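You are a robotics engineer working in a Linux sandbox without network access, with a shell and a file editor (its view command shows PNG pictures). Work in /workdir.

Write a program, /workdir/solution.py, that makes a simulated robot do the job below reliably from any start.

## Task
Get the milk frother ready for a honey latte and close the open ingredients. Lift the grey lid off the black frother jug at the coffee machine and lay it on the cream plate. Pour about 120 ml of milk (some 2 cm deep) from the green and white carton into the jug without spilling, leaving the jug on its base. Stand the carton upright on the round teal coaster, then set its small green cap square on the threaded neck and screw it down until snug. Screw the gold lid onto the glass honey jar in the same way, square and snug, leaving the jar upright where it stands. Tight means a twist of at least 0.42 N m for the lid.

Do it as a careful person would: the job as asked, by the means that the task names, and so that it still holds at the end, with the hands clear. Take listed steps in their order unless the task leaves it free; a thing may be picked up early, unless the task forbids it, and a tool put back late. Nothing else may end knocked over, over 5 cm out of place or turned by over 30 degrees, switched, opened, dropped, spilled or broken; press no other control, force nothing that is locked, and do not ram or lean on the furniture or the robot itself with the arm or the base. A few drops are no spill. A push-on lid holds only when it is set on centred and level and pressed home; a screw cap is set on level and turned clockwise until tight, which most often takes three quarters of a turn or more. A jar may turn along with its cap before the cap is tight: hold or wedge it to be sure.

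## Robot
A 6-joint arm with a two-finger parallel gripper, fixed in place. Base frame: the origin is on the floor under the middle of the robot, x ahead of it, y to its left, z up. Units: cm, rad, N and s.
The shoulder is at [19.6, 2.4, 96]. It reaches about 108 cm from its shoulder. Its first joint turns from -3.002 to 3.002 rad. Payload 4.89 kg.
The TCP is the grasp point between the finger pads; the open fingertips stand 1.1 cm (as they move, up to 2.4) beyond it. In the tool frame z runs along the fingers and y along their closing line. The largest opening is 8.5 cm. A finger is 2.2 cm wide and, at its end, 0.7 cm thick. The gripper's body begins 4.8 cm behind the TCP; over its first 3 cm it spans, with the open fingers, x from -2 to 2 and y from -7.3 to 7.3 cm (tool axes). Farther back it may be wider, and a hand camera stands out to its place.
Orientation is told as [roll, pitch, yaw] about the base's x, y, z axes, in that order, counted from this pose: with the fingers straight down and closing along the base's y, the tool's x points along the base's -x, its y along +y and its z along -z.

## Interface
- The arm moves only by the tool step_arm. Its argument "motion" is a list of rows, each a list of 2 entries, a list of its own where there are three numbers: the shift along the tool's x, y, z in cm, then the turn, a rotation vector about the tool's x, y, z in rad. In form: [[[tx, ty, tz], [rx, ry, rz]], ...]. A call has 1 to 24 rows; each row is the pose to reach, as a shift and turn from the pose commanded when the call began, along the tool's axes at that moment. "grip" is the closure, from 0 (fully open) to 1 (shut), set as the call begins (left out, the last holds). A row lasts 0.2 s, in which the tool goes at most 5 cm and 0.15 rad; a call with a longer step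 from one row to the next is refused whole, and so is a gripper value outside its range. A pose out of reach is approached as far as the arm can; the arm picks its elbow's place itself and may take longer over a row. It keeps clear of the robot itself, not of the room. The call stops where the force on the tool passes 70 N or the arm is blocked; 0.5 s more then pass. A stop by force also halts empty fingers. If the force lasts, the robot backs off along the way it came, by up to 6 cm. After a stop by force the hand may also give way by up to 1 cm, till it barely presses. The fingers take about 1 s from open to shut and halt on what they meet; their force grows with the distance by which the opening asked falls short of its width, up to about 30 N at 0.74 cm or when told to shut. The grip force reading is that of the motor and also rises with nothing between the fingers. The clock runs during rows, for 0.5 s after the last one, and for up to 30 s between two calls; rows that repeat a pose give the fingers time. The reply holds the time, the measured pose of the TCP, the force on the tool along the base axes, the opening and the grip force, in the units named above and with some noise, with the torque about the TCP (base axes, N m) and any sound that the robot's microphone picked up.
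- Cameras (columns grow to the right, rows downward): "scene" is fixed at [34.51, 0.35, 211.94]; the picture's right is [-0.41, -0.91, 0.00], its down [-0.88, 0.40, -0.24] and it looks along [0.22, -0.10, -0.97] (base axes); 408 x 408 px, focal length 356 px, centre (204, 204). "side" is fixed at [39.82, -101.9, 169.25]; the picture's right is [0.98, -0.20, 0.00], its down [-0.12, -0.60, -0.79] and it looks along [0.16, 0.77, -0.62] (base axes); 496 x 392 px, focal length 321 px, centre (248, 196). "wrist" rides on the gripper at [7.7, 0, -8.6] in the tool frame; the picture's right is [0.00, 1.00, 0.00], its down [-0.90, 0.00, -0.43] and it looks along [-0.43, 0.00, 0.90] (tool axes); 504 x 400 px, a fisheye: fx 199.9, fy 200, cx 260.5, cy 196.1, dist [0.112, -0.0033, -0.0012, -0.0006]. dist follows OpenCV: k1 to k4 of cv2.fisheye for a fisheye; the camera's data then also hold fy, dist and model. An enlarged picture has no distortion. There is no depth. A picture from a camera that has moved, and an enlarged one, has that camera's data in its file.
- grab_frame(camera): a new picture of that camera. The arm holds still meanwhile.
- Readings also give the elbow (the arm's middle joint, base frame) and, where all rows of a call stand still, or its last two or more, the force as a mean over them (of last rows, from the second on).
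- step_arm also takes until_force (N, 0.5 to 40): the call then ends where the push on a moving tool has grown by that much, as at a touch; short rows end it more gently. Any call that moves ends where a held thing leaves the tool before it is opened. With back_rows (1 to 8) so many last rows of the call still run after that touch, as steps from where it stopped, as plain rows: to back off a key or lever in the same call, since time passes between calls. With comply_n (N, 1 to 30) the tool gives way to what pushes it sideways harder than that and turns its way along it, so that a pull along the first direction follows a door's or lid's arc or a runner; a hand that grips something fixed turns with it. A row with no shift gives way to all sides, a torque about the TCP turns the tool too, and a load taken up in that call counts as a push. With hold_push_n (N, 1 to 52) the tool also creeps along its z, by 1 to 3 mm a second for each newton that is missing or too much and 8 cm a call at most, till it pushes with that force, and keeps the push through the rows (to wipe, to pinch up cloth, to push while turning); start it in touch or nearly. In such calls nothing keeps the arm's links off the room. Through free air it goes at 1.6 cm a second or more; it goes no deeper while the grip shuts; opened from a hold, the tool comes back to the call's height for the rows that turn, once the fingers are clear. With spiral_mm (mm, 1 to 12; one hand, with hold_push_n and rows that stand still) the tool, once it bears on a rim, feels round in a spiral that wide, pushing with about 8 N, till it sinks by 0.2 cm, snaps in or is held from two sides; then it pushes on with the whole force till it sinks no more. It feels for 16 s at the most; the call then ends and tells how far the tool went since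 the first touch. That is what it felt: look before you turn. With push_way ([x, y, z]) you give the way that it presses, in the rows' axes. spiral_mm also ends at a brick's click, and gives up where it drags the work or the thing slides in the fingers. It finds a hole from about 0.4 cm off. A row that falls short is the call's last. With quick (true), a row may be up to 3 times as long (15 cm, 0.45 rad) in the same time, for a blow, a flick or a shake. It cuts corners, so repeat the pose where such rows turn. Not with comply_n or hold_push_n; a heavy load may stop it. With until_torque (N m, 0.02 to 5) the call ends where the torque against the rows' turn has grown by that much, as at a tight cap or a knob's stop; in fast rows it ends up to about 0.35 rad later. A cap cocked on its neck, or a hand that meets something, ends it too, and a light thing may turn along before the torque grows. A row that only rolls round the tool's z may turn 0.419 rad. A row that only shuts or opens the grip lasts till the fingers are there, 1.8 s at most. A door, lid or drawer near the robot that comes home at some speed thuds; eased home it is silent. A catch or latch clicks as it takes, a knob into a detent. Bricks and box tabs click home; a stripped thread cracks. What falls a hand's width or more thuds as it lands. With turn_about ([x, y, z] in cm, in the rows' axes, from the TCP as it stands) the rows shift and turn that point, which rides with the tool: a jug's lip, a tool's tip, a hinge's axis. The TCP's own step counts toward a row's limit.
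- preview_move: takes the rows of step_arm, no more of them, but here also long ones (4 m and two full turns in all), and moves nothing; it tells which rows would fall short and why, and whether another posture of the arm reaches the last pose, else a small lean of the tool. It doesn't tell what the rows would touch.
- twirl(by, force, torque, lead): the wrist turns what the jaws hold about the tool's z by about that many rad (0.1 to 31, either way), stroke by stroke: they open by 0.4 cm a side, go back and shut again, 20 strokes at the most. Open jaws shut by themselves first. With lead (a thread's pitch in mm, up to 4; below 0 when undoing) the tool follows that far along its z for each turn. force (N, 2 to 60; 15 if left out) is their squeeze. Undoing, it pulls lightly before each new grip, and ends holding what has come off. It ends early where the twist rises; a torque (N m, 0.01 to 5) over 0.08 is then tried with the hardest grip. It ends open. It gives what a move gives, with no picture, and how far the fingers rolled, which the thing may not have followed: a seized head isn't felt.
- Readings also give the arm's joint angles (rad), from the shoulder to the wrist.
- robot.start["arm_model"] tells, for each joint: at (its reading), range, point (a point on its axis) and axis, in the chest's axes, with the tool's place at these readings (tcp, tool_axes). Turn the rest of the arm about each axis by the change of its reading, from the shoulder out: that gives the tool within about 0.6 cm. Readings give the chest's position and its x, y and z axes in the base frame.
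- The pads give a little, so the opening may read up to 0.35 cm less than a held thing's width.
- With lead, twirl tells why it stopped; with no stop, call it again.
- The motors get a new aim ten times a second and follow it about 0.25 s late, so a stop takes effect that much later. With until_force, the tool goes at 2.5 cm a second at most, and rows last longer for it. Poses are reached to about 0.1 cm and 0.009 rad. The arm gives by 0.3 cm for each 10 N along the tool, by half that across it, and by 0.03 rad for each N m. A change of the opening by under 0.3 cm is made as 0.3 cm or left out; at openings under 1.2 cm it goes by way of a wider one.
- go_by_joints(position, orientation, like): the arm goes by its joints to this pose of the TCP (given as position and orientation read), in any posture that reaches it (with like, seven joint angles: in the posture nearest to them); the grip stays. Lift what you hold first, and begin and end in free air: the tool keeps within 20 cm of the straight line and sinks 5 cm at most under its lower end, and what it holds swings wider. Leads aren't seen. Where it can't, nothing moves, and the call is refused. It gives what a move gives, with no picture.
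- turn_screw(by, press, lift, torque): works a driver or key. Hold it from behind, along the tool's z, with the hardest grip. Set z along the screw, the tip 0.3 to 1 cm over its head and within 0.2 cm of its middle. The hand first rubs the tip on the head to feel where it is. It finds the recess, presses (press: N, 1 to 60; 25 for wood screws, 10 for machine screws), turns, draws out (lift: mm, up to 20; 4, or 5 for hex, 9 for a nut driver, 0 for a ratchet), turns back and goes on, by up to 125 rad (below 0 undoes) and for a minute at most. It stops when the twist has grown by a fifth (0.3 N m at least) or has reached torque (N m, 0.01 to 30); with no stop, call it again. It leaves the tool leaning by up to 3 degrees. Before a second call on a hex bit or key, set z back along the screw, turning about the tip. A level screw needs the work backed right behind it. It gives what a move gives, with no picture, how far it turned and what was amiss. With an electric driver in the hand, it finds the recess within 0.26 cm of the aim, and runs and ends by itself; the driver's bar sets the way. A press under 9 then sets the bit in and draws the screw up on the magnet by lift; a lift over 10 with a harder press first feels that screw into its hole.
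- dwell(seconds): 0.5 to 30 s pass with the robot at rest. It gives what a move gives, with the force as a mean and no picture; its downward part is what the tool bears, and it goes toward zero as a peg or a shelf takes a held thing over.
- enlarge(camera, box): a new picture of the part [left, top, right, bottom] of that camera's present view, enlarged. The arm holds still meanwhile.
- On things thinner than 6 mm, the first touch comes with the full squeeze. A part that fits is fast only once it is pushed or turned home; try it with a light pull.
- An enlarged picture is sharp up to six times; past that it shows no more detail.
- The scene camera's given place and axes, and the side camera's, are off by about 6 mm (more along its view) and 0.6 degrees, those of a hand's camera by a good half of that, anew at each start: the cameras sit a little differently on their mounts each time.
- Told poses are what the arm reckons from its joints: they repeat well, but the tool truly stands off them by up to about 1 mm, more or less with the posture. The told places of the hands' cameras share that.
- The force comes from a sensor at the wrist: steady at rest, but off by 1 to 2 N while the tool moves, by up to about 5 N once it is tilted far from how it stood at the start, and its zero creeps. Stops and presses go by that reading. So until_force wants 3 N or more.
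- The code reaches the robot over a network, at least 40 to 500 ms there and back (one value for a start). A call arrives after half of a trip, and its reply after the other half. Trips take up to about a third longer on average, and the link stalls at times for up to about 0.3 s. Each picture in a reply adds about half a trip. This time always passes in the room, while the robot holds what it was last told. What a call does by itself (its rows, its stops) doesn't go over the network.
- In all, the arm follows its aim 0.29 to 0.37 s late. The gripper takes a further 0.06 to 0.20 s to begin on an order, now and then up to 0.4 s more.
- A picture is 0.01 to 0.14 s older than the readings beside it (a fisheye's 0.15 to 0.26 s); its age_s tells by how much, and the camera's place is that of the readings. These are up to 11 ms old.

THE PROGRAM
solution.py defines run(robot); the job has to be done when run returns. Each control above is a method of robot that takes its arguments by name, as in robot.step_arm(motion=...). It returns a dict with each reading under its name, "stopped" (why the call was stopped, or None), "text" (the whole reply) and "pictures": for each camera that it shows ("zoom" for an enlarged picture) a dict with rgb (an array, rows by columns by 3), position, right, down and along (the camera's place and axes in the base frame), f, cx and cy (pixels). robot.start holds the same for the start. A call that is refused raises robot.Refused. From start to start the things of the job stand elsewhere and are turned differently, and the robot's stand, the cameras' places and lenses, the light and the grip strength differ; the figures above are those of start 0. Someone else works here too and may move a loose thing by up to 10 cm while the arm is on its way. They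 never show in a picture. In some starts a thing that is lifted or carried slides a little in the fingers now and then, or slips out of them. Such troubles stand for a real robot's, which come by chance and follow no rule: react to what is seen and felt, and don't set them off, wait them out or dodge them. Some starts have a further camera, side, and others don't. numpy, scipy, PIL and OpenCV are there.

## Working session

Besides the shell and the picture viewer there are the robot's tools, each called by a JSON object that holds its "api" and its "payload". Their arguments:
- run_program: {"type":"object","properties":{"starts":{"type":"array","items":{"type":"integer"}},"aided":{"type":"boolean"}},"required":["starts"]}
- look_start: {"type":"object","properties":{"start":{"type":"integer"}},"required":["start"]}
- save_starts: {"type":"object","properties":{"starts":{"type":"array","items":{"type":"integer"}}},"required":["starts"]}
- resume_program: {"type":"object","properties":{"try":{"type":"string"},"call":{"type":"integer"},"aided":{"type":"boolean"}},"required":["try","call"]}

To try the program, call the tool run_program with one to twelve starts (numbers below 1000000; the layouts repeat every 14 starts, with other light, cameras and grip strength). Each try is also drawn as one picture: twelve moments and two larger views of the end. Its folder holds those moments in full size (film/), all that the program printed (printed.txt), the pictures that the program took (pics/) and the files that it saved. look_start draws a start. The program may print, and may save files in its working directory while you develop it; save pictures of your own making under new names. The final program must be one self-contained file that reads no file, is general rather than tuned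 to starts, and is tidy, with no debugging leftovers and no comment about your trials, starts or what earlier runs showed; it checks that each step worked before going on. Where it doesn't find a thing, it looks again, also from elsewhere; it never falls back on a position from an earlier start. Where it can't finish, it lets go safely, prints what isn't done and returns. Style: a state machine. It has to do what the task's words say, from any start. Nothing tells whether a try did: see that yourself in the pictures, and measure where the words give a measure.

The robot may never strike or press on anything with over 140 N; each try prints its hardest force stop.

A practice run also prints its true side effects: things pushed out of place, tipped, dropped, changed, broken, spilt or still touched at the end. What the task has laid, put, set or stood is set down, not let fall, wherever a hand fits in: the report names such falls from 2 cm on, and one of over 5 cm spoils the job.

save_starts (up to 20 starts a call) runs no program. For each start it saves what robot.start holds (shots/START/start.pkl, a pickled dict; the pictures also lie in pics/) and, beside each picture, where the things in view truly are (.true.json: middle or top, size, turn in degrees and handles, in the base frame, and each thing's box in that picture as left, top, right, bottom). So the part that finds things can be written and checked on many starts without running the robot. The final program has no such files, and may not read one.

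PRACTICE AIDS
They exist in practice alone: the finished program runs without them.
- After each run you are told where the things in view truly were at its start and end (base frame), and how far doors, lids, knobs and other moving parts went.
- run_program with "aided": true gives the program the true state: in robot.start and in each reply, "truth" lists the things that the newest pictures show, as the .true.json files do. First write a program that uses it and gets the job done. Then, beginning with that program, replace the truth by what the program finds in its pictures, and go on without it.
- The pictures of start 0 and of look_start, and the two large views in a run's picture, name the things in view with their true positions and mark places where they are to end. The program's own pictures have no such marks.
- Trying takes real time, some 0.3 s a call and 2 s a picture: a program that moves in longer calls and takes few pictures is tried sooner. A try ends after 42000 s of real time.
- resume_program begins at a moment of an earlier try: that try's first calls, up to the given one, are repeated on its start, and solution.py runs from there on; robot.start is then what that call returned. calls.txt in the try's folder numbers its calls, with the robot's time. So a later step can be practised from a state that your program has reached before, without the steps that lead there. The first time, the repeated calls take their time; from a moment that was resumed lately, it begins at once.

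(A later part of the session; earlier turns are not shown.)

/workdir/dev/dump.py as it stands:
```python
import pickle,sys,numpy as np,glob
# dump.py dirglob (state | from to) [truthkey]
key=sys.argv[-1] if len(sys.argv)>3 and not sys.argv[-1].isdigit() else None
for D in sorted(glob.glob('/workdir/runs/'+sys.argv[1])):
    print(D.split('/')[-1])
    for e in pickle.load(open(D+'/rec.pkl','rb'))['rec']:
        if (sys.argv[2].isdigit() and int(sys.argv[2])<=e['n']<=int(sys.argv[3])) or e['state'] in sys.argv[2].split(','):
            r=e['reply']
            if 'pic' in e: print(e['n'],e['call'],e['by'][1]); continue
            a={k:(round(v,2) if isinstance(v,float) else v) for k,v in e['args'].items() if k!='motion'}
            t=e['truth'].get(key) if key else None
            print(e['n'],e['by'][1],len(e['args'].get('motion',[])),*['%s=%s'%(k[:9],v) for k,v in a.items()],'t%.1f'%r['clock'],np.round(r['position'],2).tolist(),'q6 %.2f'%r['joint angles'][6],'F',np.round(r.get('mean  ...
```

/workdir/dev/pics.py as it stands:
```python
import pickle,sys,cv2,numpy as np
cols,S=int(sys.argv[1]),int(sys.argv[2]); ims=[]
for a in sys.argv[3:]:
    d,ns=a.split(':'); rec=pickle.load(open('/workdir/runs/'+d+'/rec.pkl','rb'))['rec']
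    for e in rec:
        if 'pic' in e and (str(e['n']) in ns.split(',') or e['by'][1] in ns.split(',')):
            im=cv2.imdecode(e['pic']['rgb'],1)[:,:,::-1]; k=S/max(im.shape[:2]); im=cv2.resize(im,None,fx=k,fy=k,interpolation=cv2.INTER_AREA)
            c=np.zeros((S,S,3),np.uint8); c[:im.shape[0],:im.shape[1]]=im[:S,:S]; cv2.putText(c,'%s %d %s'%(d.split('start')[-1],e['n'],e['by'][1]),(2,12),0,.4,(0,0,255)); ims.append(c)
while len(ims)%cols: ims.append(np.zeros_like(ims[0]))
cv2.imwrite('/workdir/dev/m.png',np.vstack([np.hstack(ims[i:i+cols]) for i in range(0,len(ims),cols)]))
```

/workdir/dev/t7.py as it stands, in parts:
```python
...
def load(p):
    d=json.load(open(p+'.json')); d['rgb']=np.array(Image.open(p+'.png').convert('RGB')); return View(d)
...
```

```bash
cd /workdir; python dev/dump.py '015_start29' take_cap,screw_cap cap | cut -c1-220; python dev/dump.py '015_start28' take_gold_lid,screw_gold_lid gold | cut -c1-220
```

```text
015_start29
62 twist 2 grip=0.4 t128.0 [37.92, -37.48, 108.39] q6 -0.24 F [0.4, 1.2, 3.2] Tz -0.16 w 5.12 g 0   ([50.0, -30.0, 92.0], 0.0, 0)
63 follow 17 t132.4 [50.08, -30.12, 112.43] q6 0.02 F [0.3, 0.3, -0.5] Tz 0.01 w 5.12 g 0   ([50.0, -30.0, 92.0], 0.0, 0)
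64 grab_frame spot
65 enlarge measure
66 follow 7 t135.9 [50.04, -29.98, 99.13] q6 0.02 F [0.4, 0.1, 0.7] Tz 0.00 w 5.12 g 0   ([50.0, -30.0, 92.0], 0.0, 0)
67 enlarge measure
68 follow 6 t138.6 [50.03, -29.98, 94.07] q6 0.02 F [0.3, -0.3, 0.6] Tz 0.01 w 5.12 g 0   ([50.0, -30.0, 92.0], 0.0, 0)
69 twist 2 grip=1.0 t140.6 [50.03, -29.97, 94.08] q6 0.02 F [0.2, -0.4, 0.8] Tz 0.01 w 2.69 g 21   ([50.0, -30.0, 92.1], 0.0, 0)
70 enlarge take_top
71 follow 7 t143.5 [49.99, -29.97, 99.09] q6 0.02 F [-0.3, 0.0, -0.4] Tz -0.02 w 2.69 g 21   ([50.0, -30.0, 97.0], 0.0, 0)
72 follow 22 t149.0 [37.5, -44.27, 122.65] q6 1.00 F [-0.3, 0.4, 0.9] Tz 0.00 w 2.69 g 21   ([37.4, -44.3, 120.4], -77.0, 0)
73 follow 5 t151.1 [37.3, -47.67, 121.72] q6 1.39 F [0.3, 1.6, 0.2] Tz 0.00 w 2.69 g 21   ([37.2, -47.7, 119.5], -100.0, 0)
74 grab_frame spot
75 enlarge measure
76 follow 22 t157.6 [47.16, -41.97, 121.66] q6 -0.91 F [0.8, -0.1, -0.3] Tz 0.00 w 2.69 g 21   ([47.1, -42.0, 119.4], 43.0, 0)
77 follow 7 t159.9 [49.68, -40.48, 121.69] q6 -1.50 F [-0.6, 0.5, -0.6] Tz 0.00 w 2.69 g 21   ([49.6, -40.5, 119.5], 80.0, 0)
78 enlarge measure
79 enlarge screw_top
80 follow 13 t164.6 [43.49, -44.14, 120.24] q6 -2.85 F [0.2, 0.6, -0.2] Tz -0.01 w 2.69 g 21   ([43.4, -44.1, 118.0], 150.0, 0)
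81 follow 5 t166.6 [43.5, -44.1, 118.7] q6 -2.85 F [0.5, 0.4, 0.6] Tz 0.00 w 2.69 g 21   ([43.4, -44.1, 116.4], 150.0, 0)
82 feel 14 until_for=4.0 t168.8 [43.54, -44.1, 117.98] q6 -2.85 F [0.3, 1.8, 0.5] Tz 0.02 w 2.69 g 22 stopped in row 7: the force on the tool changed by as much a  ([43.5, -44.0, 115.7], 150.0, 0)
83 twist 4 hold_push=10 t170.6 [43.54, -44.1, 117.97] q6 -2.85 F [0.7, 1.5, 8.8] Tz 0.00 w 2.69 g 22   ([43.5, -44.0, 115.7], 150.0, 0)
84 follow 4 t172.4 [43.34, -44.11, 118.29] q6 -2.85 F [-0.3, -0.2, 0.1] Tz -0.02 w 2.69 g 21   ([43.2, -44.1, 116.0], 150.0, 0)
85 feel 14 until_for=4.0 t174.3 [43.35, -44.13, 117.99] q6 -2.85 F [-0.1, -0.2, 1.0] Tz -0.02 w 2.69 g 21 stopped in row 5: the force on the tool changed by as much a  ([43.3, -44.1, 115.7], 150.0, 0)
86 twist 4 hold_push=10 t176.1 [43.34, -44.12, 117.98] q6 -2.85 F [-0.1, 0.0, 8.4] Tz -0.01 w 2.69 g 21   ([43.3, -44.1, 115.7], 150.0, 0)
87 follow 4 t177.9 [43.5, -44.09, 118.24] q6 -2.85 F [-0.4, 0.8, 0.5] Tz -0.01 w 2.69 g 21   ([43.4, -44.0, 115.9], 150.0, 0)
88 feel 14 until_for=4.0 t179.8 [43.48, -44.09, 118.0] q6 -2.85 F [0.9, 0.3, 0.8] Tz -0.01 w 2.69 g 21 stopped in row 5: the force on the tool changed by as much a  ([43.4, -44.0, 115.7], 150.0, 0)
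89 twist 4 hold_push=10 t181.6 [43.45, -44.07, 117.99] q6 -2.85 F [0.9, 0.5, 8.9] Tz -0.01 w 2.69 g 20   ([43.4, -44.0, 115.7], 150.0, 0)
90 follow 4 t183.4 [43.42, -44.06, 118.27] q6 -2.85 F [0.1, -0.3, -1.0] Tz -0.01 w 2.69 g 21   ([43.3, -44.0, 116.0], 150.0, 0)
91 feel 14 until_for=4.0 t185.2 [43.38, -44.1, 117.98] q6 -2.85 F [0.3, 0.5, 0.7] Tz 0.00 w 2.69 g 21 stopped in row 5: the force on the tool changed by as much a  ([43.3, -44.1, 115.7], 150.0, 0)
92 twist 4 hold_push=10 t187.0 [43.39, -44.1, 117.97] q6 -2.85 F [0.4, 0.8, 8.4] Tz -0.01 w 2.69 g 21   ([43.3, -44.1, 115.7], 150.0, 0)
93 follow 4 t188.8 [43.52, -44.16, 118.27] q6 -2.85 F [-0.2, 0.5, -0.4] Tz -0.01 w 2.69 g 20   ([43.4, -44.1, 116.0], 150.0, 0)
94 feel 14 until_for=4.0 t190.8 [43.51, -44.19, 117.97] q6 -2.85 F [-0.2, 0.3, 1.0] Tz 0.00 w 2.69 g 20 stopped in row 6: the force on the tool changed by as much a  ([43.4, -44.1, 115.7], 150.0, 0)
95 twist 4 hold_push=10 t192.5 [43.52, -44.2, 117.96] q6 -2.85 F [-0.1, 0.4, 7.8] Tz 0.00 w 2.69 g 21   ([43.4, -44.1, 115.7], 150.0, 0)
96 follow 4 t194.3 [43.47, -44.01, 118.27] q6 -2.86 F [0.3, -0.8, -0.9] Tz 0.00 w 2.69 g 20   ([43.4, -44.0, 116.0], 150.0, 0)
97 feel 14 until_for=4.0 t196.0 [43.45, -44.01, 118.01] q6 -2.86 F [0.3, -0.5, -0.5] Tz -0.02 w 2.69 g 21 stopped in row 5: the force on the tool changed by as much a  ([43.4, -44.0, 115.7], 150.0, 1)
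98 twist 4 hold_push=10 t197.8 [43.46, -43.97, 118.0] q6 -2.86 F [-0.1, -0.5, 9.4] Tz -0.01 w 2.69 g 20   ([43.4, -43.9, 115.7], 150.0, 0)
99 follow 4 t199.6 [43.42, -44.02, 118.17] q6 -2.85 F [1.0, 0.5, -0.3] Tz -0.01 w 2.69 g 21   ([43.3, -44.0, 115.9], 150.0, 0)
100 feel 14 until_for=4.0 t201.5 [43.42, -43.98, 117.97] q6 -2.85 F [0.5, -0.2, 0.4] Tz -0.01 w 2.69 g 21 stopped in row 5: the force on the tool changed by as much a  ([43.3, -43.9, 115.7], 150.0, 0)
101 twist 4 hold_push=10 t203.2 [43.43, -43.98, 117.96] q6 -2.85 F [0.5, 0.4, 9.1] Tz 0.01 w 2.69 g 21   ([43.4, -43.9, 115.7], 150.0, 0)
015_start28
95 twist 2 grip=0.01 t200.0 [45.06, -56.81, 120.64] q6 1.60 F [-0.1, 0.2, -0.3] Tz -0.02 w 8.51 g 0   ([48.0, 0.0, 92.2], 0.0, 0)
96 follow 21 t205.2 [47.87, -0.04, 113.19] q6 2.44 F [-0.2, 0.0, 0.3] Tz -0.01 w 8.51 g 0   ([48.0, 0.0, 92.2], 0.0, 0)
97 grab_frame spot
98 enlarge measure
99 follow 7 t208.9 [48.08, 0.03, 98.8] q6 2.44 F [0.1, -0.2, 0.3] Tz 0.01 w 8.51 g 0   ([48.0, 0.0, 92.2], 0.0, 0)
100 enlarge measure
101 follow 6 t211.7 [47.98, 0.11, 93.79] q6 2.44 F [-0.1, -0.1, 0.7] Tz 0.01 w 8.51 g 0   ([48.0, 0.0, 92.2], 0.0, 0)
102 twist 2 grip=1.0 t213.7 [47.97, 0.11, 93.8] q6 2.44 F [-0.1, -0.1, 0.7] Tz 0.01 w 6.05 g 37   ([48.0, 0.1, 92.3], 0.0, 0)
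103 enlarge take_top
104 follow 7 t216.6 [48.1, -0.04, 98.78] q6 2.44 F [-0.4, -0.4, -0.5] Tz -0.03 w 6.05 g 36   ([48.1, 0.0, 97.2], 0.0, 0)
105 follow 13 t220.2 [75.55, -24.14, 107.01] q6 1.43 F [-0.2, 0.4, -0.3] Tz 0.00 w 6.05 g 37   ([75.6, -24.2, 105.5], 47.0, 1)
106 grab_frame spot
107 enlarge measure
108 follow 22 t226.8 [82.08, -9.07, 110.13] q6 -0.16 F [-0.1, -0.1, -0.2] Tz -0.01 w 6.01 g 34   ([82.1, -9.1, 108.6], 146.0, 0)
109 follow 13 t230.5 [83.85, -5.05, 107.11] q6 -1.44 F [-0.5, -0.4, 0.3] Tz 0.00 w 6.01 g 34   ([83.9, -5.0, 106.2], -137.0, 1)
110 enlarge measure
111 enlarge screw_top
112 follow 14 t235.4 [80.03, -14.86, 105.56] q6 -2.85 F [0.0, 0.1, -0.1] Tz 0.00 w 6.01 g 34   ([80.0, -14.8, 104.7], -64.0, 1)
113 follow 5 t237.4 [80.03, -14.83, 104.01] q6 -2.85 F [-0.4, 0.2, 0.0] Tz 0.01 w 6.01 g 34   ([80.0, -14.8, 103.1], -64.0, 1)
114 feel 14 until_for=4.0 t241.2 [80.03, -14.84, 102.11] q6 -2.85 F [0.8, -0.6, 0.5] Tz 0.00 w 6.01 g 34   ([80.0, -14.8, 101.2], -64.0, 1)
```

```bash
cd /workdir; cat > dev/slide.py <<'EOF'
import pickle,sys,numpy as np,glob
from scipy.spatial.transform import Rotation as R
TN={'carton':'milk carton','gold lid':'gold','cap':'cap','jug lid':'frother lid'}
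for D in sorted(glob.glob('/workdir/runs/'+sys.argv[1])):
    print(D.split('/')[-1]); last=None; line=''
    for e in pickle.load(open(D+'/rec.pkl','rb'))['rec']:
        h=e['snap']['held']; r=e['reply']
        if not h or 'position' not in r or TN[h] not in e['truth']: continue
        A=R.from_euler('xyz',r['orientation']).as_matrix()@np.diag([-1,1,-1.]); t=e['truth'][TN[h]]
        v=A.T@(np.array(t['centre'])-r['position'])
        if h!=last: 
            if line: print(line)
            line='  '+h+':'; prev=None
        last=h
        if prev is None or np.linalg.norm(v-prev)>0.14: line+=' [%d %s %s w%.2f t%d]'%(e['n'],e['by'][2][:8],' '.join('%.2f'%x for x in v),r['width'],t['tilt']); prev=v
    print(line)
EOF
python dev/slide.py '015_start*' | cut -c1-420
```

```text
015_start28
  jug lid: [26 go 1.03 -0.03 1.84 w2.55 t0]
  carton: [48 go 0.06 0.03 0.65 w6.64 t0] [53 go 1.34 0.03 1.22 w6.64 t3]
  cap: [76 go -0.01 -0.01 2.08 w2.68 t1]
  gold lid: [104 go 0.02 -0.03 1.58 w6.05 t0] [109 go -0.06 -0.03 0.91 w6.01 t1]
015_start29
  jug lid: [26 go 1.07 -0.04 1.69 w2.56 t0]
  carton: [48 go 0.11 0.01 0.68 w6.68 t0]
  cap: [71 go -0.03 -0.01 2.09 w2.69 t0] [72 go -0.09 -0.06 2.25 w2.69 t0] [76 go 0.06 -0.04 2.26 w2.69 t0] [80 go -0.05 0.08 2.24 w2.69 t0]
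015_start30
  jug lid: [26 go 0.97 0.08 1.75 w2.56 t0] [27 go 1.81 0.15 2.02 w2.39 t9] [30 go 2.11 0.11 2.10 w2.00 t12] [33 set_down 2.99 -0.04 1.33 w0.00 t1]
  carton: [48 go 0.00 0.07 0.80 w6.64 t0]
  cap: [72 go -0.04 0.08 2.12 w2.68 t0] [74 go 0.07 -0.04 2.08 w2.68 t0] [77 go -0.06 0.03 2.08 w2.68 t0] [81 go 0.01 -0.14 1.91 w2.68 t0] [86 screw_to 0.05 0.03 1.88 w2.72 t1]
  gold lid: [100 go -0.02 -0.07 1.31 w6.05 t0] [104 go -0.05 0.12 1.10 w6.05 t0] [105 go -0.18 0.03 1.11 w6.05 t1] [108 go -0.01 -0.12 1.06 w6.05 t1] [113 screw_to -0.16 0.10 1.12 w6.05 t0] [114 screw_to 0.08 0.05 1.10 w6.05 t0]
015_start31
  jug lid: [26 go 1.03 -0.03 1.75 w2.55 t1]
  carton: [50 go 0.08 -0.05 0.74 w6.64 t0]
  cap: [73 go -0.12 0.02 2.10 w2.73 t0] [88 screw_to 0.01 -0.01 2.06 w2.73 t0]
  gold lid: [101 go -0.01 -0.05 1.55 w6.03 t1] [115 screw_to 0.09 0.04 1.48 w6.03 t0]
015_start32
  jug lid: [26 go 1.00 -0.03 1.83 w2.57 t0]
  carton: [48 go 0.03 0.03 0.76 w6.60 t0]
  cap: [75 go -0.00 -0.04 2.08 w2.69 t0]
  gold lid: [103 go 0.03 0.05 1.47 w6.07 t0] [108 go 0.11 -0.02 1.57 w6.07 t1] [117 screw_to -0.06 0.03 1.59 w6.07 t0]
015_start33
  jug lid: [26 go 1.10 0.04 1.77 w2.57 t0]
  carton: [48 go 0.14 0.07 0.69 w6.68 t0]
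  cap: [72 go 0.11 0.03 2.13 w2.72 t0]
  gold lid: [101 go -0.01 0.03 1.47 w6.09 t0]
015_start34
  jug lid: [26 go 1.00 0.05 1.76 w2.55 t0]
  carton: [48 go 0.07 0.04 0.78 w6.63 t0]
015_start35
  jug lid: [26 go 1.12 -0.06 1.74 w2.56 t0]
  carton: [48 go -0.04 -0.03 0.81 w6.64 t0] [50 go 0.29 -0.05 0.89 w6.64 t0]
  cap: [71 go 0.08 -0.04 2.11 w2.68 t0] [81 go 0.00 0.00 2.25 w2.68 t0] [98 set_on 0.14 0.06 2.27 w2.68 t2]
015_start36
  jug lid: [26 go 1.06 0.07 1.76 w2.55 t0]
  carton: [49 go 0.07 0.05 0.65 w6.65 t0]
015_start37
  jug lid: [26 go 1.03 -0.06 1.73 w2.56 t0]
  carton: [48 go 4.73 0.04 3.01 w6.64 t1] [50 go 4.95 -0.07 3.28 w6.64 t4] [52 _pour 5.11 0.03 3.47 w6.64 t5] [53 go 5.37 0.00 3.34 w6.64 t2] [57 go 2.58 -0.01 1.61 w6.68 t0] [58 set_down 2.29 -0.01 1.45 w6.68 t2]
  cap: [71 go -0.00 -0.06 2.12 w2.68 t0] [80 go -0.01 0.00 2.29 w2.68 t0]
```

```bash
cd /workdir; python dev/dump.py '015_start37' take_carton,pour,stand_carton 'milk carton' | cut -c1-200; python dev/dump.py '015_start30' take_jug_lid,lay_jug_lid 'frother lid' | cut -c1-200;  python dev/dump.py '015_start28' 44 64 'milk carton' | cut -c1-200
```

```text
015_start37
37 twist 2 grip=0.0 t62.2 [84.95, -37.99, 102.97] q6 -0.15 F [0.1, 0.3, -0.5] Tz -0.03 w 8.48 g 0   ([58.3, -15.9, 103.1], -106.0, 0)
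38 follow 14 t65.7 [58.31, -15.86, 123.82] q6 -0.09 F [0.2, 0.0, 0.0] Tz -0.01 w 8.48 g 0   ([58.3, -15.9, 103.1], -106.0, 0)
39 grab_frame spot
40 enlarge measure
41 enlarge take_carton
42 follow 18 t70.3 [50.07, -13.48, 107.64] q6 -0.30 F [-0.4, 0.0, -0.2] Tz 0.06 w 8.48 g 0   ([58.3, -15.9, 103.1], -106.0, 0)
43 grab_frame take_carton
44 follow 8 t72.7 [57.79, -15.74, 103.47] q6 -0.21 F [-0.5, -0.7, -0.3] Tz 0.13 w 8.48 g 0   ([58.3, -15.9, 103.1], -106.0, 0)
45 take_carton 0 seconds=0.5 t73.7 [57.78, -15.74, 103.47] q6 -0.21 F [-0.6, -0.5, -0.3] Tz 0.11 w 8.48 g 0   ([58.3, -15.9, 103.1], -106.0, 0)
46 twist 2 grip=0.26 t75.8 [57.76, -15.75, 103.49] q6 -0.21 F [-0.8, -0.6, -0.1] Tz 0.05 w 6.72 g 10   ([58.3, -15.9, 103.1], -106.0, 0)
47 grab_frame take_carton
48 follow 8 t78.8 [57.78, -15.79, 109.48] q6 -0.21 F [-0.6, -0.2, -7.8] Tz 0.05 w 6.64 g 10   ([58.3, -15.9, 103.9], -107.0, 1)
49 take_carton 0 seconds=0.5 t79.8 [57.78, -15.79, 109.48] q6 -0.21 F [-0.3, -0.3, -7.8] Tz 0.04 w 6.64 g 10   ([58.3, -15.9, 103.9], -107.0, 1)
50 follow 13 t83.1 [71.52, 7.46, 117.5] q6 -0.06 F [-0.8, -0.7, -7.6] Tz 0.11 w 6.64 g 10   ([72.2, 7.4, 111.6], -91.0, 4)
51 grab_frame _pour
52 follow 18 t87.8 [71.52, 7.49, 117.53] q6 -0.07 F [-0.6, -0.2, -7.5] Tz 0.05 w 6.64 g 9   ([72.3, 7.5, 111.4], -90.0, 5)
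53 follow 21 t92.7 [26.33, -45.32, 110.3] q6 -0.64 F [0.0, -0.2, -7.2] Tz 0.04 w 6.64 g 10   ([26.7, -45.7, 104.0], -137.0, 2)
54 grab_frame spot
55 enlarge measure
56 follow 8 t95.3 [45.27, -41.2, 111.31] q6 -0.17 F [-0.4, -0.1, -7.5] Tz 0.08 w 6.64 g 10   ([45.7, -41.6, 105.0], -137.0, 2)
57 follow 6 t97.1 [45.21, -41.07, 106.93] q6 -0.17 F [0.8, -1.6, 9.5] Tz 0.10 w 6.68 g 10   ([45.4, -41.3, 103.9], -137.0, 0)
58 feel 14 until_for=5.0 t98.3 [45.24, -41.1, 106.8] q6 -0.17 F [0.0, -0.3, -7.3] Tz 0.06 w 6.68 g 10 stopped in row 3: the force on the tool changed by as much a  ([45.4, -41.3, 104.1], -137.0, 2)
59 twist 2 grip=0.0 t99.8 [45.18, -41.17, 106.83] q6 -0.18 F [-0.2, -0.1, -2.1] Tz 0.04 w 8.52 g 0   ([45.8, -41.7, 103.9], -137.0, 0)
60 follow 7 t101.8 [39.82, -35.47, 108.41] q6 -0.24 F [0.0, -0.5, -0.5] Tz 0.10 w 8.52 g 0   ([45.8, -41.7, 103.9], -137.0, 0)
61 grab_frame stand_carton
015_start30
18 twist 2 grip=0.35 t31.6 [57.56, -25.63, 121.34] q6 2.10 F [-0.0, -0.1, 0.0] Tz 0.00 w 5.53 g 0   ([67.0, 19.2, 118.0], 0.0, 0)
19 follow 22 t36.9 [62.24, 4.43, 124.61] q6 0.05 F [-0.2, -0.3, 0.2] Tz -0.02 w 5.53 g 0   ([67.0, 19.2, 118.0], 0.0, 0)
20 follow 10 t39.7 [64.1, 16.23, 125.94] q6 -0.75 F [0.1, -0.2, 0.0] Tz 0.00 w 5.53 g 0   ([67.0, 19.2, 118.0], 0.0, 0)
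21 grab_frame spot
22 enlarge measure
23 follow 8 t42.7 [67.02, 19.1, 125.06] q6 -0.45 F [-0.2, -0.1, 0.0] Tz -0.01 w 5.53 g 0   ([67.0, 19.2, 118.0], 0.0, 0)
24 follow 6 t44.7 [67.01, 19.1, 120.09] q6 -0.45 F [-0.4, 0.0, 0.7] Tz -0.01 w 5.53 g 0   ([67.0, 19.2, 118.0], 0.0, 0)
25 twist 2 grip=1.0 t46.7 [67.01, 19.1, 120.1] q6 -0.45 F [-0.2, -0.1, 0.7] Tz 0.00 w 2.56 g 43   ([67.0, 19.2, 118.0], 0.0, 0)
26 follow 7 t48.9 [67.0, 19.11, 125.0] q6 -0.45 F [-0.4, -0.2, -0.6] Tz -0.04 w 2.56 g 43   ([67.0, 19.2, 123.0], 0.0, 0)
27 follow 20 t53.7 [71.37, -45.64, 115.45] q6 -0.17 F [1.7, -0.4, 1.1] Tz -0.07 w 2.39 g 43   ([71.0, -45.2, 112.8], -67.0, 9)
28 grab_frame spot
29 enlarge measure
30 follow 8 t56.7 [71.28, -45.73, 102.97] q6 -0.81 F [0.9, -0.7, 0.5] Tz 0.04 w 2.00 g 43   ([70.5, -45.6, 100.1], -36.0, 12)
31 enlarge measure
32 follow 6 t59.0 [71.25, -45.7, 98.05] q6 -0.81 F [0.9, -0.4, 1.0] Tz 0.03 w 2.00 g 42   ([70.5, -45.6, 95.2], -36.0, 12)
33 feel 14 until_for=4.0 t61.2 [71.32, -45.71, 96.55] q6 -0.81 F [1.3, -0.7, 1.2] Tz 0.05 w 0.00 g 33 stopped in row 8: the force on the tool changed by as much a  ([69.4, -45.7, 93.9], -36.0, 1)
34 twist 2 grip=0.35 t63.5 [71.28, -45.82, 96.65] q6 -0.81 F [0.8, -0.6, 0.9] Tz 0.01 w 5.53 g 0   ([69.5, -45.7, 93.9], -36.0, 1)
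35 follow 7 t65.7 [71.28, -45.68, 102.92] q6 -0.81 F [0.9, -0.5, 0.3] Tz -0.02 w 5.53 g 0   ([69.5, -45.7, 93.9], -36.0, 1)
36 grab_frame lay_jug_lid
015_start28
44 follow 8 t90.3 [55.57, -22.03, 103.48] q6 -0.61 F [-2.0, 2.2, 2.2] Tz -0.28 w 8.51 g 0   ([56.1, -22.1, 103.1], 87.0, 0)
45 take_carton 0 seconds=0.5 t91.7 [55.57, -22.04, 103.48] q6 -0.61 F [-2.1, 2.2, 2.2] Tz -0.26 w 8.51 g 0   ([56.1, -22.1, 103.1], 87.0, 0)
46 twist 2 grip=0.26 t94.2 [55.54, -22.06, 103.52] q6 -0.61 F [-2.2, 1.7, 2.6] Tz -0.34 w 6.64 g 20   ([56.1, -22.1, 103.2], 87.0, 0)
47 grab_frame take_carton
48 follow 7 t97.2 [55.55, -22.0, 109.45] q6 -0.61 F [-1.4, 2.0, -6.1] Tz -0.27 w 6.64 g 19   ([56.1, -22.0, 109.1], 87.0, 0)
49 take_carton 0 seconds=0.5 t98.6 [55.55, -22.0, 109.45] q6 -0.61 F [-1.3, 2.0, -6.2] Tz -0.28 w 6.64 g 20   ([56.1, -22.0, 109.1], 87.0, 0)
50 follow 12 t102.0 [71.45, 7.52, 117.59] q6 -0.06 F [-1.5, 1.9, -6.2] Tz -0.25 w 6.64 g 19   ([72.0, 7.5, 117.2], 89.0, 0)
51 grab_frame _pour
52 follow 18 t107.3 [71.46, 7.45, 117.58] q6 -0.06 F [-1.4, 1.9, -6.6] Tz -0.26 w 6.64 g 19   ([72.0, 7.4, 117.2], 89.0, 0)
53 follow 19 t112.1 [31.26, -49.27, 111.05] q6 -0.43 F [-2.2, 1.3, -7.1] Tz 0.08 w 6.64 g 19   ([31.6, -49.6, 109.3], 41.0, 3)
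54 follow 4 t113.9 [25.9, -56.91, 110.26] q6 -0.41 F [-2.2, 0.9, -7.5] Tz 0.12 w 6.64 g 19   ([26.2, -57.3, 108.5], 35.0, 2)
55 grab_frame spot
56 enlarge measure
57 enlarge measure
58 follow 20 t120.7 [25.93, -56.54, 116.21] q6 -2.91 F [0.0, 2.2, -7.1] Tz -0.16 w 6.64 g 19   ([26.2, -56.1, 114.4], 149.0, 3)
59 grab_frame spot
60 enlarge measure
61 follow 20 t126.9 [44.46, -56.09, 111.26] q6 -0.14 F [-2.4, 0.9, -7.5] Tz 0.15 w 6.64 g 18   ([44.8, -56.5, 109.5], 35.0, 2)
62 follow 6 t129.1 [44.43, -56.07, 106.17] q6 -0.14 F [-2.7, 0.6, -6.6] Tz 0.22 w 6.64 g 20   ([44.7, -56.5, 104.4], 35.0, 2)
63 feel 14 until_for=5.0 t130.9 [44.47, -56.12, 105.82] q6 -0.14 F [-1.6, 0.9, -2.6] Tz 0.12 w 6.64 g 19 stopped in row 4: the force on the tool changed by as much a  ([44.7, -56.5, 104.0], 35.0, 2)
64 twist 2 grip=0.0 t132.7 [44.47, -56.13, 105.82] q6 -0.14 F [-2.4, 1.2, 0.4] Tz 0.13 w 8.51 g 0   ([45.0, -56.8, 103.9], 35.0, 0)
```

```bash
cd /workdir; cat runs/015_start37/printed.txt | tail; cat runs/015_start30/printed.txt | tail -5; sed -n 20,40p runs/015_start30/calls.txt | cut -c1-200; python - <<'EOF'
import pickle
for s,ns in ((30,range(24,37)),(37,range(45,50)),(28,(52,53,108,109))):
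    rec=pickle.load(open('/workdir/runs/015_start%d/rec.pkl'%s,'rb'))['rec']
    for e in rec:
        if e['n'] in ns and 'pic' not in e: print(s,e['n'],e['reply']['text'].replace('\n',' | ')[:420])
EOF
```

```text
!! screw_cap the cap doesn't go over the neck
milk 120 carton 707 t 170
milk 120 carton 704 t 253
20 39.7 s step_arm
21 39.9 s grab_frame
22 40.2 s enlarge
23 42.7 s step_arm
24 44.7 s step_arm
25 46.7 s step_arm
26 48.9 s step_arm
27 53.7 s step_arm
28 53.9 s grab_frame
29 54.2 s enlarge
30 56.7 s step_arm
31 56.9 s enlarge
32 59.0 s step_arm
33 61.2 s step_arm
34 63.5 s step_arm
35 65.7 s step_arm
36 65.8 s grab_frame
37 67.7 s step_arm
38 71.8 s step_arm
39 72.0 s grab_frame
40 72.3 s enlarge
30 24 clock: 44.7 | position: [67.01, 19.1, 120.09] | orientation: [0.0, -0.525, 0.501] | wrist_force: [-0.4, 0.0, 0.7] | torque: [0.03, -0.01, -0.01] | width: 5.53 | grip_force: 0.1 | joint angles: [-0.003, 0.052, 0.0, 1.569, 2.093, 1.326, -0.445] | elbow: [8.3, 0.69, 138.41] | joints allow a turn about the tool's z of: [3.491, -2.618] | chest position: [0.01, -0.0, 96.0] | chest axes: [[1.0, 0.0, 0.0], [0.0, 1.0, 0.0], [
30 25 clock: 46.7 | position: [67.01, 19.1, 120.1] | orientation: [0.0, -0.525, 0.501] | wrist_force: [-0.2, -0.1, 0.9] | mean force: [-0.25, -0.12, 0.71] | torque: [0.05, 0.01, 0.0] | width: 2.56 | grip_force: 43.0 | joint angles: [-0.003, 0.052, 0.0, 1.567, 2.091, 1.325, -0.445] | elbow: [8.3, 0.69, 138.41] | joints allow a turn about the tool's z of: [3.491, -2.618] | chest position: [0.01, -0.0, 96.0] | chest axes: [[1
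30 26 clock: 48.9 | position: [67.0, 19.11, 125.0] | orientation: [0.0, -0.525, 0.501] | wrist_force: [-0.4, -0.2, -0.6] | torque: [0.08, -0.08, -0.04] | width: 2.56 | grip_force: 43.0 | joint angles: [-0.003, 0.054, 0.0, 1.44, 1.963, 1.326, -0.445] | elbow: [8.3, 0.69, 138.41] | joints allow a turn about the tool's z of: [3.491, -2.618] | chest position: [0.01, -0.0, 96.0] | chest axes: [[1.0, 0.0, 0.0], [0.0, 1.0, 0.0], 
30 27 clock: 53.7 | position: [71.37, -45.64, 115.45] | orientation: [0.0, -0.524, -0.611] | wrist_force: [1.7, -0.4, 1.1] | torque: [0.13, 0.31, -0.07] | width: 2.39 | grip_force: 43.0 | joint angles: [-0.808, 0.449, 0.0, 1.194, 2.157, 1.473, -0.173] | elbow: [19.31, -12.88, 134.3] | joints allow a turn about the tool's z of: [3.142, -2.793] | chest position: [0.01, -0.0, 96.0] | chest axes: [[1.0, -0.0001, 0.0], [0.0001,
30 30 clock: 56.7 | position: [71.28, -45.73, 102.97] | orientation: [0.002, -0.523, -0.025] | wrist_force: [0.9, -0.7, 0.5] | torque: [0.14, 0.18, 0.04] | width: 2.0 | grip_force: 42.9 | joint angles: [-0.901, 0.543, 0.0, 1.337, 2.232, 1.175, -0.805] | elbow: [20.2, -16.79, 132.4] | joints allow a turn about the tool's z of: [3.84, -2.269] | chest position: [0.01, -0.0, 96.0] | chest axes: [[1.0, 0.0, 0.0], [0.0, 1.0, 0.0
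30 32 clock: 59.0 | position: [71.25, -45.7, 98.05] | orientation: [0.001, -0.525, -0.024] | wrist_force: [0.9, -0.4, 1.0] | torque: [0.13, 0.21, 0.03] | width: 2.0 | grip_force: 42.5 | joint angles: [-0.901, 0.583, 0.0, 1.405, 2.342, 1.175, -0.805] | elbow: [21.11, -17.91, 131.5] | joints allow a turn about the tool's z of: [3.84, -2.269] | chest position: [0.01, -0.0, 96.0] | chest axes: [[1.0, 0.0, 0.0], [0.0, 1.0, 0.0]
30 33 clock: 61.2 | position: [71.32, -45.71, 96.55] | orientation: [0.001, -0.525, -0.024] | wrist_force: [1.3, -0.7, 1.2] | torque: [0.14, 0.17, 0.05] | width: 0.0 | grip_force: 32.6 | joint angles: [-0.901, 0.6, 0.0, 1.421, 2.375, 1.175, -0.805] | elbow: [21.51, -18.42, 131.11] | joints allow a turn about the tool's z of: [3.84, -2.269] | chest position: [0.01, -0.0, 96.0] | chest axes: [[1.0, 0.0, 0.0], [0.0, 1.0, 0.0]
30 34 clock: 63.5 | position: [71.28, -45.82, 96.65] | orientation: [0.002, -0.524, -0.024] | wrist_force: [1.0, -0.3, 0.7] | mean force: [0.82, -0.56, 0.9] | torque: [0.09, 0.2, 0.01] | width: 5.53 | grip_force: 0.1 | joint angles: [-0.901, 0.599, 0.0, 1.419, 2.372, 1.175, -0.805] | elbow: [21.41, -18.41, 131.1] | joints allow a turn about the tool's z of: [3.84, -2.269] | chest position: [0.01, -0.0, 96.0] | chest axes: 
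30 35 clock: 65.7 | position: [71.28, -45.68, 102.92] | orientation: [0.002, -0.524, -0.024] | wrist_force: [0.9, -0.5, 0.3] | torque: [0.12, 0.13, -0.02] | width: 5.53 | grip_force: 0.0 | joint angles: [-0.901, 0.543, 0.0, 1.339, 2.234, 1.175, -0.805] | elbow: [20.19, -16.7, 132.41] | joints allow a turn about the tool's z of: [3.84, -2.269] | chest position: [0.01, -0.0, 96.0] | chest axes: [[1.0, 0.0, 0.0], [0.0, 1.0, 0
37 45 clock: 73.7 | position: [57.78, -15.74, 103.47] | orientation: [0.0, -1.099, -0.279] | wrist_force: [-0.6, -0.5, -0.3] | mean force: [-0.65, -0.51, -0.33] | torque: [0.04, -0.07, 0.11] | width: 8.48 | grip_force: 0.1 | joint angles: [-0.73, 0.072, 0.0, 2.484, 3.613, 1.175, -0.215] | elbow: [8.72, -1.5, 138.4] | chest position: [-0.0, -0.02, 96.0] | chest axes: [[1.0, 0.0, 0.0], [0.0, 1.0, 0.0], [0.0, 0.0, 1.0]]
37 46 clock: 75.8 | position: [57.76, -15.75, 103.49] | orientation: [0.0, -1.101, -0.281] | wrist_force: [-0.6, -0.4, -0.3] | mean force: [-0.84, -0.65, -0.13] | torque: [-0.03, -0.05, 0.05] | width: 6.72 | grip_force: 10.4 | joint angles: [-0.73, 0.072, 0.0, 2.484, 3.613, 1.173, -0.215] | elbow: [8.72, -1.5, 138.4] | joints allow a turn about the tool's z of: [3.142, -2.793] | chest position: [-0.0, -0.02, 96.0] | chest 
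37 48 clock: 78.8 | position: [57.78, -15.79, 109.48] | orientation: [0.0, -1.098, -0.287] | wrist_force: [-0.6, -0.2, -7.8] | torque: [0.0, -0.11, 0.05] | width: 6.64 | grip_force: 10.0 | joint angles: [-0.726, -0.098, 0.0, 2.41, 3.37, 1.182, -0.211] | elbow: [3.39, 3.3, 138.31] | joints allow a turn about the tool's z of: [3.142, -2.793] | chest position: [0.01, -0.02, 96.0] | chest axes: [[1.0, 0.0, -0.0001], [0.0, 1.0,
37 49 clock: 79.8 | position: [57.78, -15.79, 109.48] | orientation: [0.0, -1.098, -0.287] | wrist_force: [-0.3, -0.2, -7.7] | mean force: [-0.33, -0.26, -7.77] | torque: [0.0, -0.09, 0.04] | width: 6.64 | grip_force: 9.8 | joint angles: [-0.726, -0.098, 0.0, 2.41, 3.37, 1.182, -0.211] | elbow: [3.39, 3.3, 138.31] | chest position: [0.01, -0.02, 96.0] | chest axes: [[1.0, 0.0, -0.0001], [0.0, 1.0, 0.0], [0.0001, 0.0, 1.0]]
28 52 clock: 107.3 | position: [71.46, 7.45, 117.58] | orientation: [-0.005, -1.098, 0.002] | wrist_force: [-1.4, 1.9, -6.6] | torque: [-0.12, 0.15, -0.26] | width: 6.64 | grip_force: 19.2 | joint angles: [-0.136, 0.08, 0.0, 1.986, 3.161, 1.454, -0.063] | elbow: [9.51, 0.2, 138.39] | joints allow a turn about the tool's z of: [2.967, -2.967] | chest position: [0.03, 0.0, 95.99] | chest axes: [[1.0, 0.0, -0.0002], [0.0, 1.0
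28 53 clock: 112.1 | position: [31.26, -49.27, 111.05] | orientation: [0.011, -1.098, -0.859] | wrist_force: [-2.2, 1.3, -7.1] | torque: [0.05, -0.05, 0.08] | width: 6.64 | grip_force: 18.9 | joint angles: [-1.644, -0.106, 0.0, 2.344, 3.176, 0.88, -0.431] | elbow: [6.99, 4.4, 138.3] | joints allow a turn about the tool's z of: [3.491, -2.618] | chest position: [0.02, -0.02, 95.99] | chest axes: [[1.0, -0.0001, -0.0001], [0
28 108 clock: 226.8 | position: [82.08, -9.07, 110.13] | orientation: [0.002, 0.002, -0.138] | wrist_force: [-0.1, -0.1, -0.2] | torque: [0.03, -0.04, -0.01] | width: 6.01 | grip_force: 34.5 | joint angles: [-0.295, 0.677, 0.0, 0.761, 1.436, 1.569, -0.157] | elbow: [31.71, -7.09, 129.12] | joints allow a turn about the tool's z of: [3.142, -2.793] | chest position: [0.01, 0.0, 95.99] | chest axes: [[1.0, 0.0, 0.0], [0.0, 1.
28 109 clock: 230.5 | position: [83.85, -5.05, 107.11] | orientation: [0.002, -0.002, 1.199] | wrist_force: [-0.5, -0.4, 0.3] | torque: [0.06, -0.09, 0.0] | width: 6.01 | grip_force: 34.5 | joint angles: [-0.237, 0.714, 0.0, 0.775, 1.489, 1.569, -1.438] | elbow: [33.2, -5.88, 128.11] | joints allow a turn about the tool's z of: [4.363, -1.571] | chest position: [0.01, 0.0, 95.99] | chest axes: [[1.0, 0.0, 0.0], [0.0, 1.0, 0
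```

```bash
cd /workdir; python - <<'EOF'
import pickle,glob
for D in sorted(glob.glob('runs/01[345]_start*')):
    try: d=pickle.load(open(D+'/rec.pkl','rb'))
    except: continue
    out=[]
    for e in d['rec']:
        if 'grip' in e['args']: r=e['reply']; out.append('%.2f>%.2f/%.0f'%(8.52*(1-e['args']['grip']),r['width'],r['grip_force']))
    print(D[5:],' '.join(out))
EOF
python - <<'EOF'
import pickle
rec=pickle.load(open('/workdir/runs/015_start37/rec.pkl','rb'))['rec']
print(rec[45]['reply']['text'])
print(rec[47]['truth']['milk carton'])
EOF
```

```text
013_start0 5.50>5.52/0 0.00>2.57/29 5.50>5.47/0 8.52>8.52/0 0.00>6.43/26 8.52>8.47/0 5.10>5.09/0 0.00>2.71/30
013_start11 5.50>5.54/0 0.00>2.57/30 5.50>5.50/0 8.52>8.50/0 0.00>6.47/26 8.52>8.50/0 5.10>5.11/0 0.00>2.73/30 4.20>4.21/0 8.45>8.46/0 0.00>6.04/29 7.55>7.53/0 4.25>4.21/0
013_start3 5.50>5.52/0 0.00>2.56/44 5.50>5.52/0 8.52>8.53/0 0.00>6.09/36 8.52>8.53/0 5.10>5.12/0 0.00>2.73/44 4.20>4.20/0 8.45>8.48/0 0.00>6.01/43 7.55>7.60/0 4.25>4.33/0
013_start4 5.50>5.52/0 0.00>2.57/43 5.50>5.52/0 8.52>8.52/0 0.00>5.83/36 8.52>8.47/0
014_start3 6.90>6.93/0 6.60>6.76/6 6.30>6.64/20 7.60>7.60/0 6.45>6.68/11 8.52>8.53/0
015_start28 5.50>5.52/0 0.00>2.55/37 5.50>5.57/0 8.52>8.51/0 6.30>6.64/20 8.52>8.51/0 5.10>5.13/0 0.00>2.68/37 4.20>4.20/0 8.45>8.51/0 0.00>6.05/37
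015_start29 5.50>5.52/0 0.00>2.56/21 5.50>5.48/0 8.52>8.48/0 6.30>6.68/12 8.52>8.53/0 5.10>5.12/0 0.00>2.69/21
015_start30 5.50>5.53/0 0.00>2.56/43 5.50>5.53/0 8.52>8.51/0 6.30>6.64/15 8.52>8.51/0 5.10>5.11/0 0.00>2.68/43 4.20>4.16/0 8.45>8.48/0 0.00>6.05/42 7.55>7.52/0 2.60>2.65/0
015_start31 5.50>5.51/0 0.00>2.55/26 5.50>5.48/0 8.52>8.53/0 6.30>6.64/13 8.52>8.53/0 5.10>5.13/0 0.00>2.73/26 4.20>4.23/0 8.45>8.44/0 0.00>6.03/26 7.55>7.57/0 2.60>2.55/0
015_start32 5.50>5.52/0 0.00>2.57/43 5.50>5.52/0 8.52>8.52/0 6.30>6.60/22 8.52>8.47/0 5.10>5.09/0 0.00>2.69/43 4.20>4.20/0 8.45>8.47/0 0.00>6.07/42 7.55>7.56/0 2.60>2.59/0
015_start33 5.50>5.53/0 0.00>2.57/21 5.50>5.47/0 8.52>8.48/0 6.30>6.68/10 8.52>8.52/0 5.10>5.12/0 0.00>2.72/20 4.20>4.20/0 8.45>8.40/0 0.00>6.09/21 7.55>7.60/0 2.60>2.60/0
015_start34 5.50>5.51/0 0.00>2.55/26 5.50>5.49/0 8.52>8.53/0 6.30>6.68/16
015_start35 5.50>5.52/0 0.00>2.56/24 5.50>5.48/0 8.52>8.48/0 6.30>6.68/13 8.52>8.52/0 5.10>5.12/0 0.00>2.68/24
015_start36 5.50>5.53/0 0.00>2.55/35 5.50>5.56/0 8.52>8.50/0 6.30>6.65/18
015_start37 5.50>5.52/0 0.00>2.56/21 5.50>5.48/0 8.52>8.48/0 6.30>6.72/10 8.52>8.52/0 5.10>5.12/0 0.00>2.68/20
clock: 75.8
position: [57.76, -15.75, 103.49]
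orientation: [0.0, -1.101, -0.281]
wrist_force: [-0.6, -0.4, -0.3]
mean force: [-0.84, -0.65, -0.13]
torque: [-0.03, -0.05, 0.05]
width: 6.72
grip_force: 10.4
joint angles: [-0.73, 0.072, 0.0, 2.484, 3.613, 1.173, -0.215]
elbow: [8.72, -1.5, 138.4]
joints allow a turn about the tool's z of: [3.142, -2.793]
chest position: [-0.0, -0.02, 96.0]
chest axes: [[1.0, 0.0, 0.0], [0.0, 1.0, 0.0], [0.0, 0.0, 1.0]]
{'name': 'milk carton', 'centre': [58.3, -15.9, 103.9], 'size': [6.9, 6.9, 23.3], 'yaw': -107.0, 'tilt': 1, 'foot_top_z': [92.1, 115.6]}
```

```bash
cd /workdir; python - <<'EOF'
import pickle,sys,numpy as np,glob
from scipy.spatial.transform import Rotation as R
TN={'carton':'milk carton','gold lid':'gold','cap':'cap','jug lid':'frother lid'}
for what in ('cap','gold lid'):
  for D in sorted(glob.glob('/workdir/runs/015*')):
    line=[];xs=[]
    for e in pickle.load(open(D+'/rec.pkl','rb'))['rec']:
        h=e['snap']['held']; r=e['reply']
        if h!=what or 'position' not in r or 'pic' in e: continue
        A=R.from_euler('xyz',r['orientation']).as_matrix()@np.diag([-1,1,-1.]); t=e['truth'][TN[h]]
        v=A.T@(np.array(t['centre'])-r['position']); line.append('%.2f'%v[2]); xs.append('%5.2f'%v[0])
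    if line: print(what,D[-2:],'z',' '.join(line[:13])); print('        x',' '.join(xs[:13]))
EOF
```

```text
cap 28 z 2.08 2.04 2.03 2.07 2.00 2.00 2.10 2.04 2.02 2.02 1.99 2.04
        x -0.01 -0.00 -0.01  0.05 -0.01  0.03  0.02  0.01  0.03  0.04  0.05 -0.03
cap 29 z 2.09 2.25 2.22 2.26 2.19 2.24 2.30 2.28 2.27 2.29 2.29 2.28 2.34
        x -0.03 -0.09 -0.11  0.06  0.07 -0.05 -0.01 -0.10 -0.11 -0.04 -0.04 -0.04 -0.12
cap 30 z 2.12 2.10 2.08 2.08 2.10 1.91 1.97 1.95 1.95 1.95 1.88 1.92
        x -0.04  0.09  0.07 -0.06 -0.04  0.01  0.01  0.08  0.06 -0.01  0.05  0.13
cap 31 z 2.10 2.07 2.05 2.05 2.05 2.05 2.02 2.06 2.06 2.06 2.10 2.06
        x -0.12 -0.09 -0.08 -0.04 -0.04 -0.08 -0.06 -0.10 -0.10 -0.09 -0.06  0.01
cap 32 z 2.08 2.02 2.06 2.08 2.01 2.10 2.02 2.09 2.08 2.08 2.11 2.07
        x -0.00 -0.05 -0.04 -0.08 -0.03 -0.00 -0.00  0.03  0.04 -0.04 -0.06 -0.02
cap 33 z 2.13 2.09 2.08 2.09 2.16 2.14 2.09 2.10 2.10 2.10 2.13 2.09
        x  0.11  0.16  0.11  0.02  0.02  0.06  0.05  0.11  0.14  0.11  0.08  0.10
cap 35 z 2.11 2.16 2.23 2.21 2.24 2.23 2.25 2.28 2.27 2.28 2.26 2.25 2.27
        x  0.08  0.05  0.02  0.02  0.09  0.05  0.00  0.04  0.05  0.04  0.01  0.00  0.05
cap 37 z 2.12 2.06 2.11 2.16 2.11 2.29 2.26 2.28 2.27 2.28 2.26 2.26 2.27
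        x -0.00 -0.05 -0.03 -0.07 -0.01 -0.01 -0.00 -0.03  0.01 -0.01 -0.04 -0.03 -0.01
gold lid 28 z 1.58 1.51 1.53 0.91 0.86 0.91 0.91
        x  0.02 -0.04 -0.03 -0.06 -0.06 -0.04 -0.05
gold lid 30 z 1.31 1.33 1.10 1.11 1.06 1.04 1.12 1.11 1.06 1.12 1.10
        x -0.02  0.03 -0.05 -0.18 -0.01  0.00 -0.00 -0.02 -0.10 -0.16  0.08
gold lid 31 z 1.55 1.54 1.62 1.61 1.58 1.60 1.57 1.56 1.56 1.56 1.48
        x -0.01  0.03  0.06  0.09  0.03  0.00  0.04  0.06  0.07 -0.01  0.09
gold lid 32 z 1.47 1.54 1.55 1.57 1.54 1.54 1.53 1.53 1.53 1.50 1.59
        x  0.03 -0.04 -0.04  0.11  0.06  0.04  0.07  0.06  0.07 -0.01 -0.06
gold lid 33 z 1.47 1.48 1.46 1.47 1.48 1.54 1.50 1.48 1.48 1.50 1.36
        x -0.01 -0.02 -0.06 -0.13 -0.09 -0.07 -0.07 -0.06 -0.05 -0.10  0.01
```

```bash
cd /workdir; python dev/pics.py 4 400 015_start28:take_top,screw_top 015_start30:take_top,screw_top 015_start29:take_top,screw_top 015_start37:take_top,screw_top
```

```text
(no output)
```

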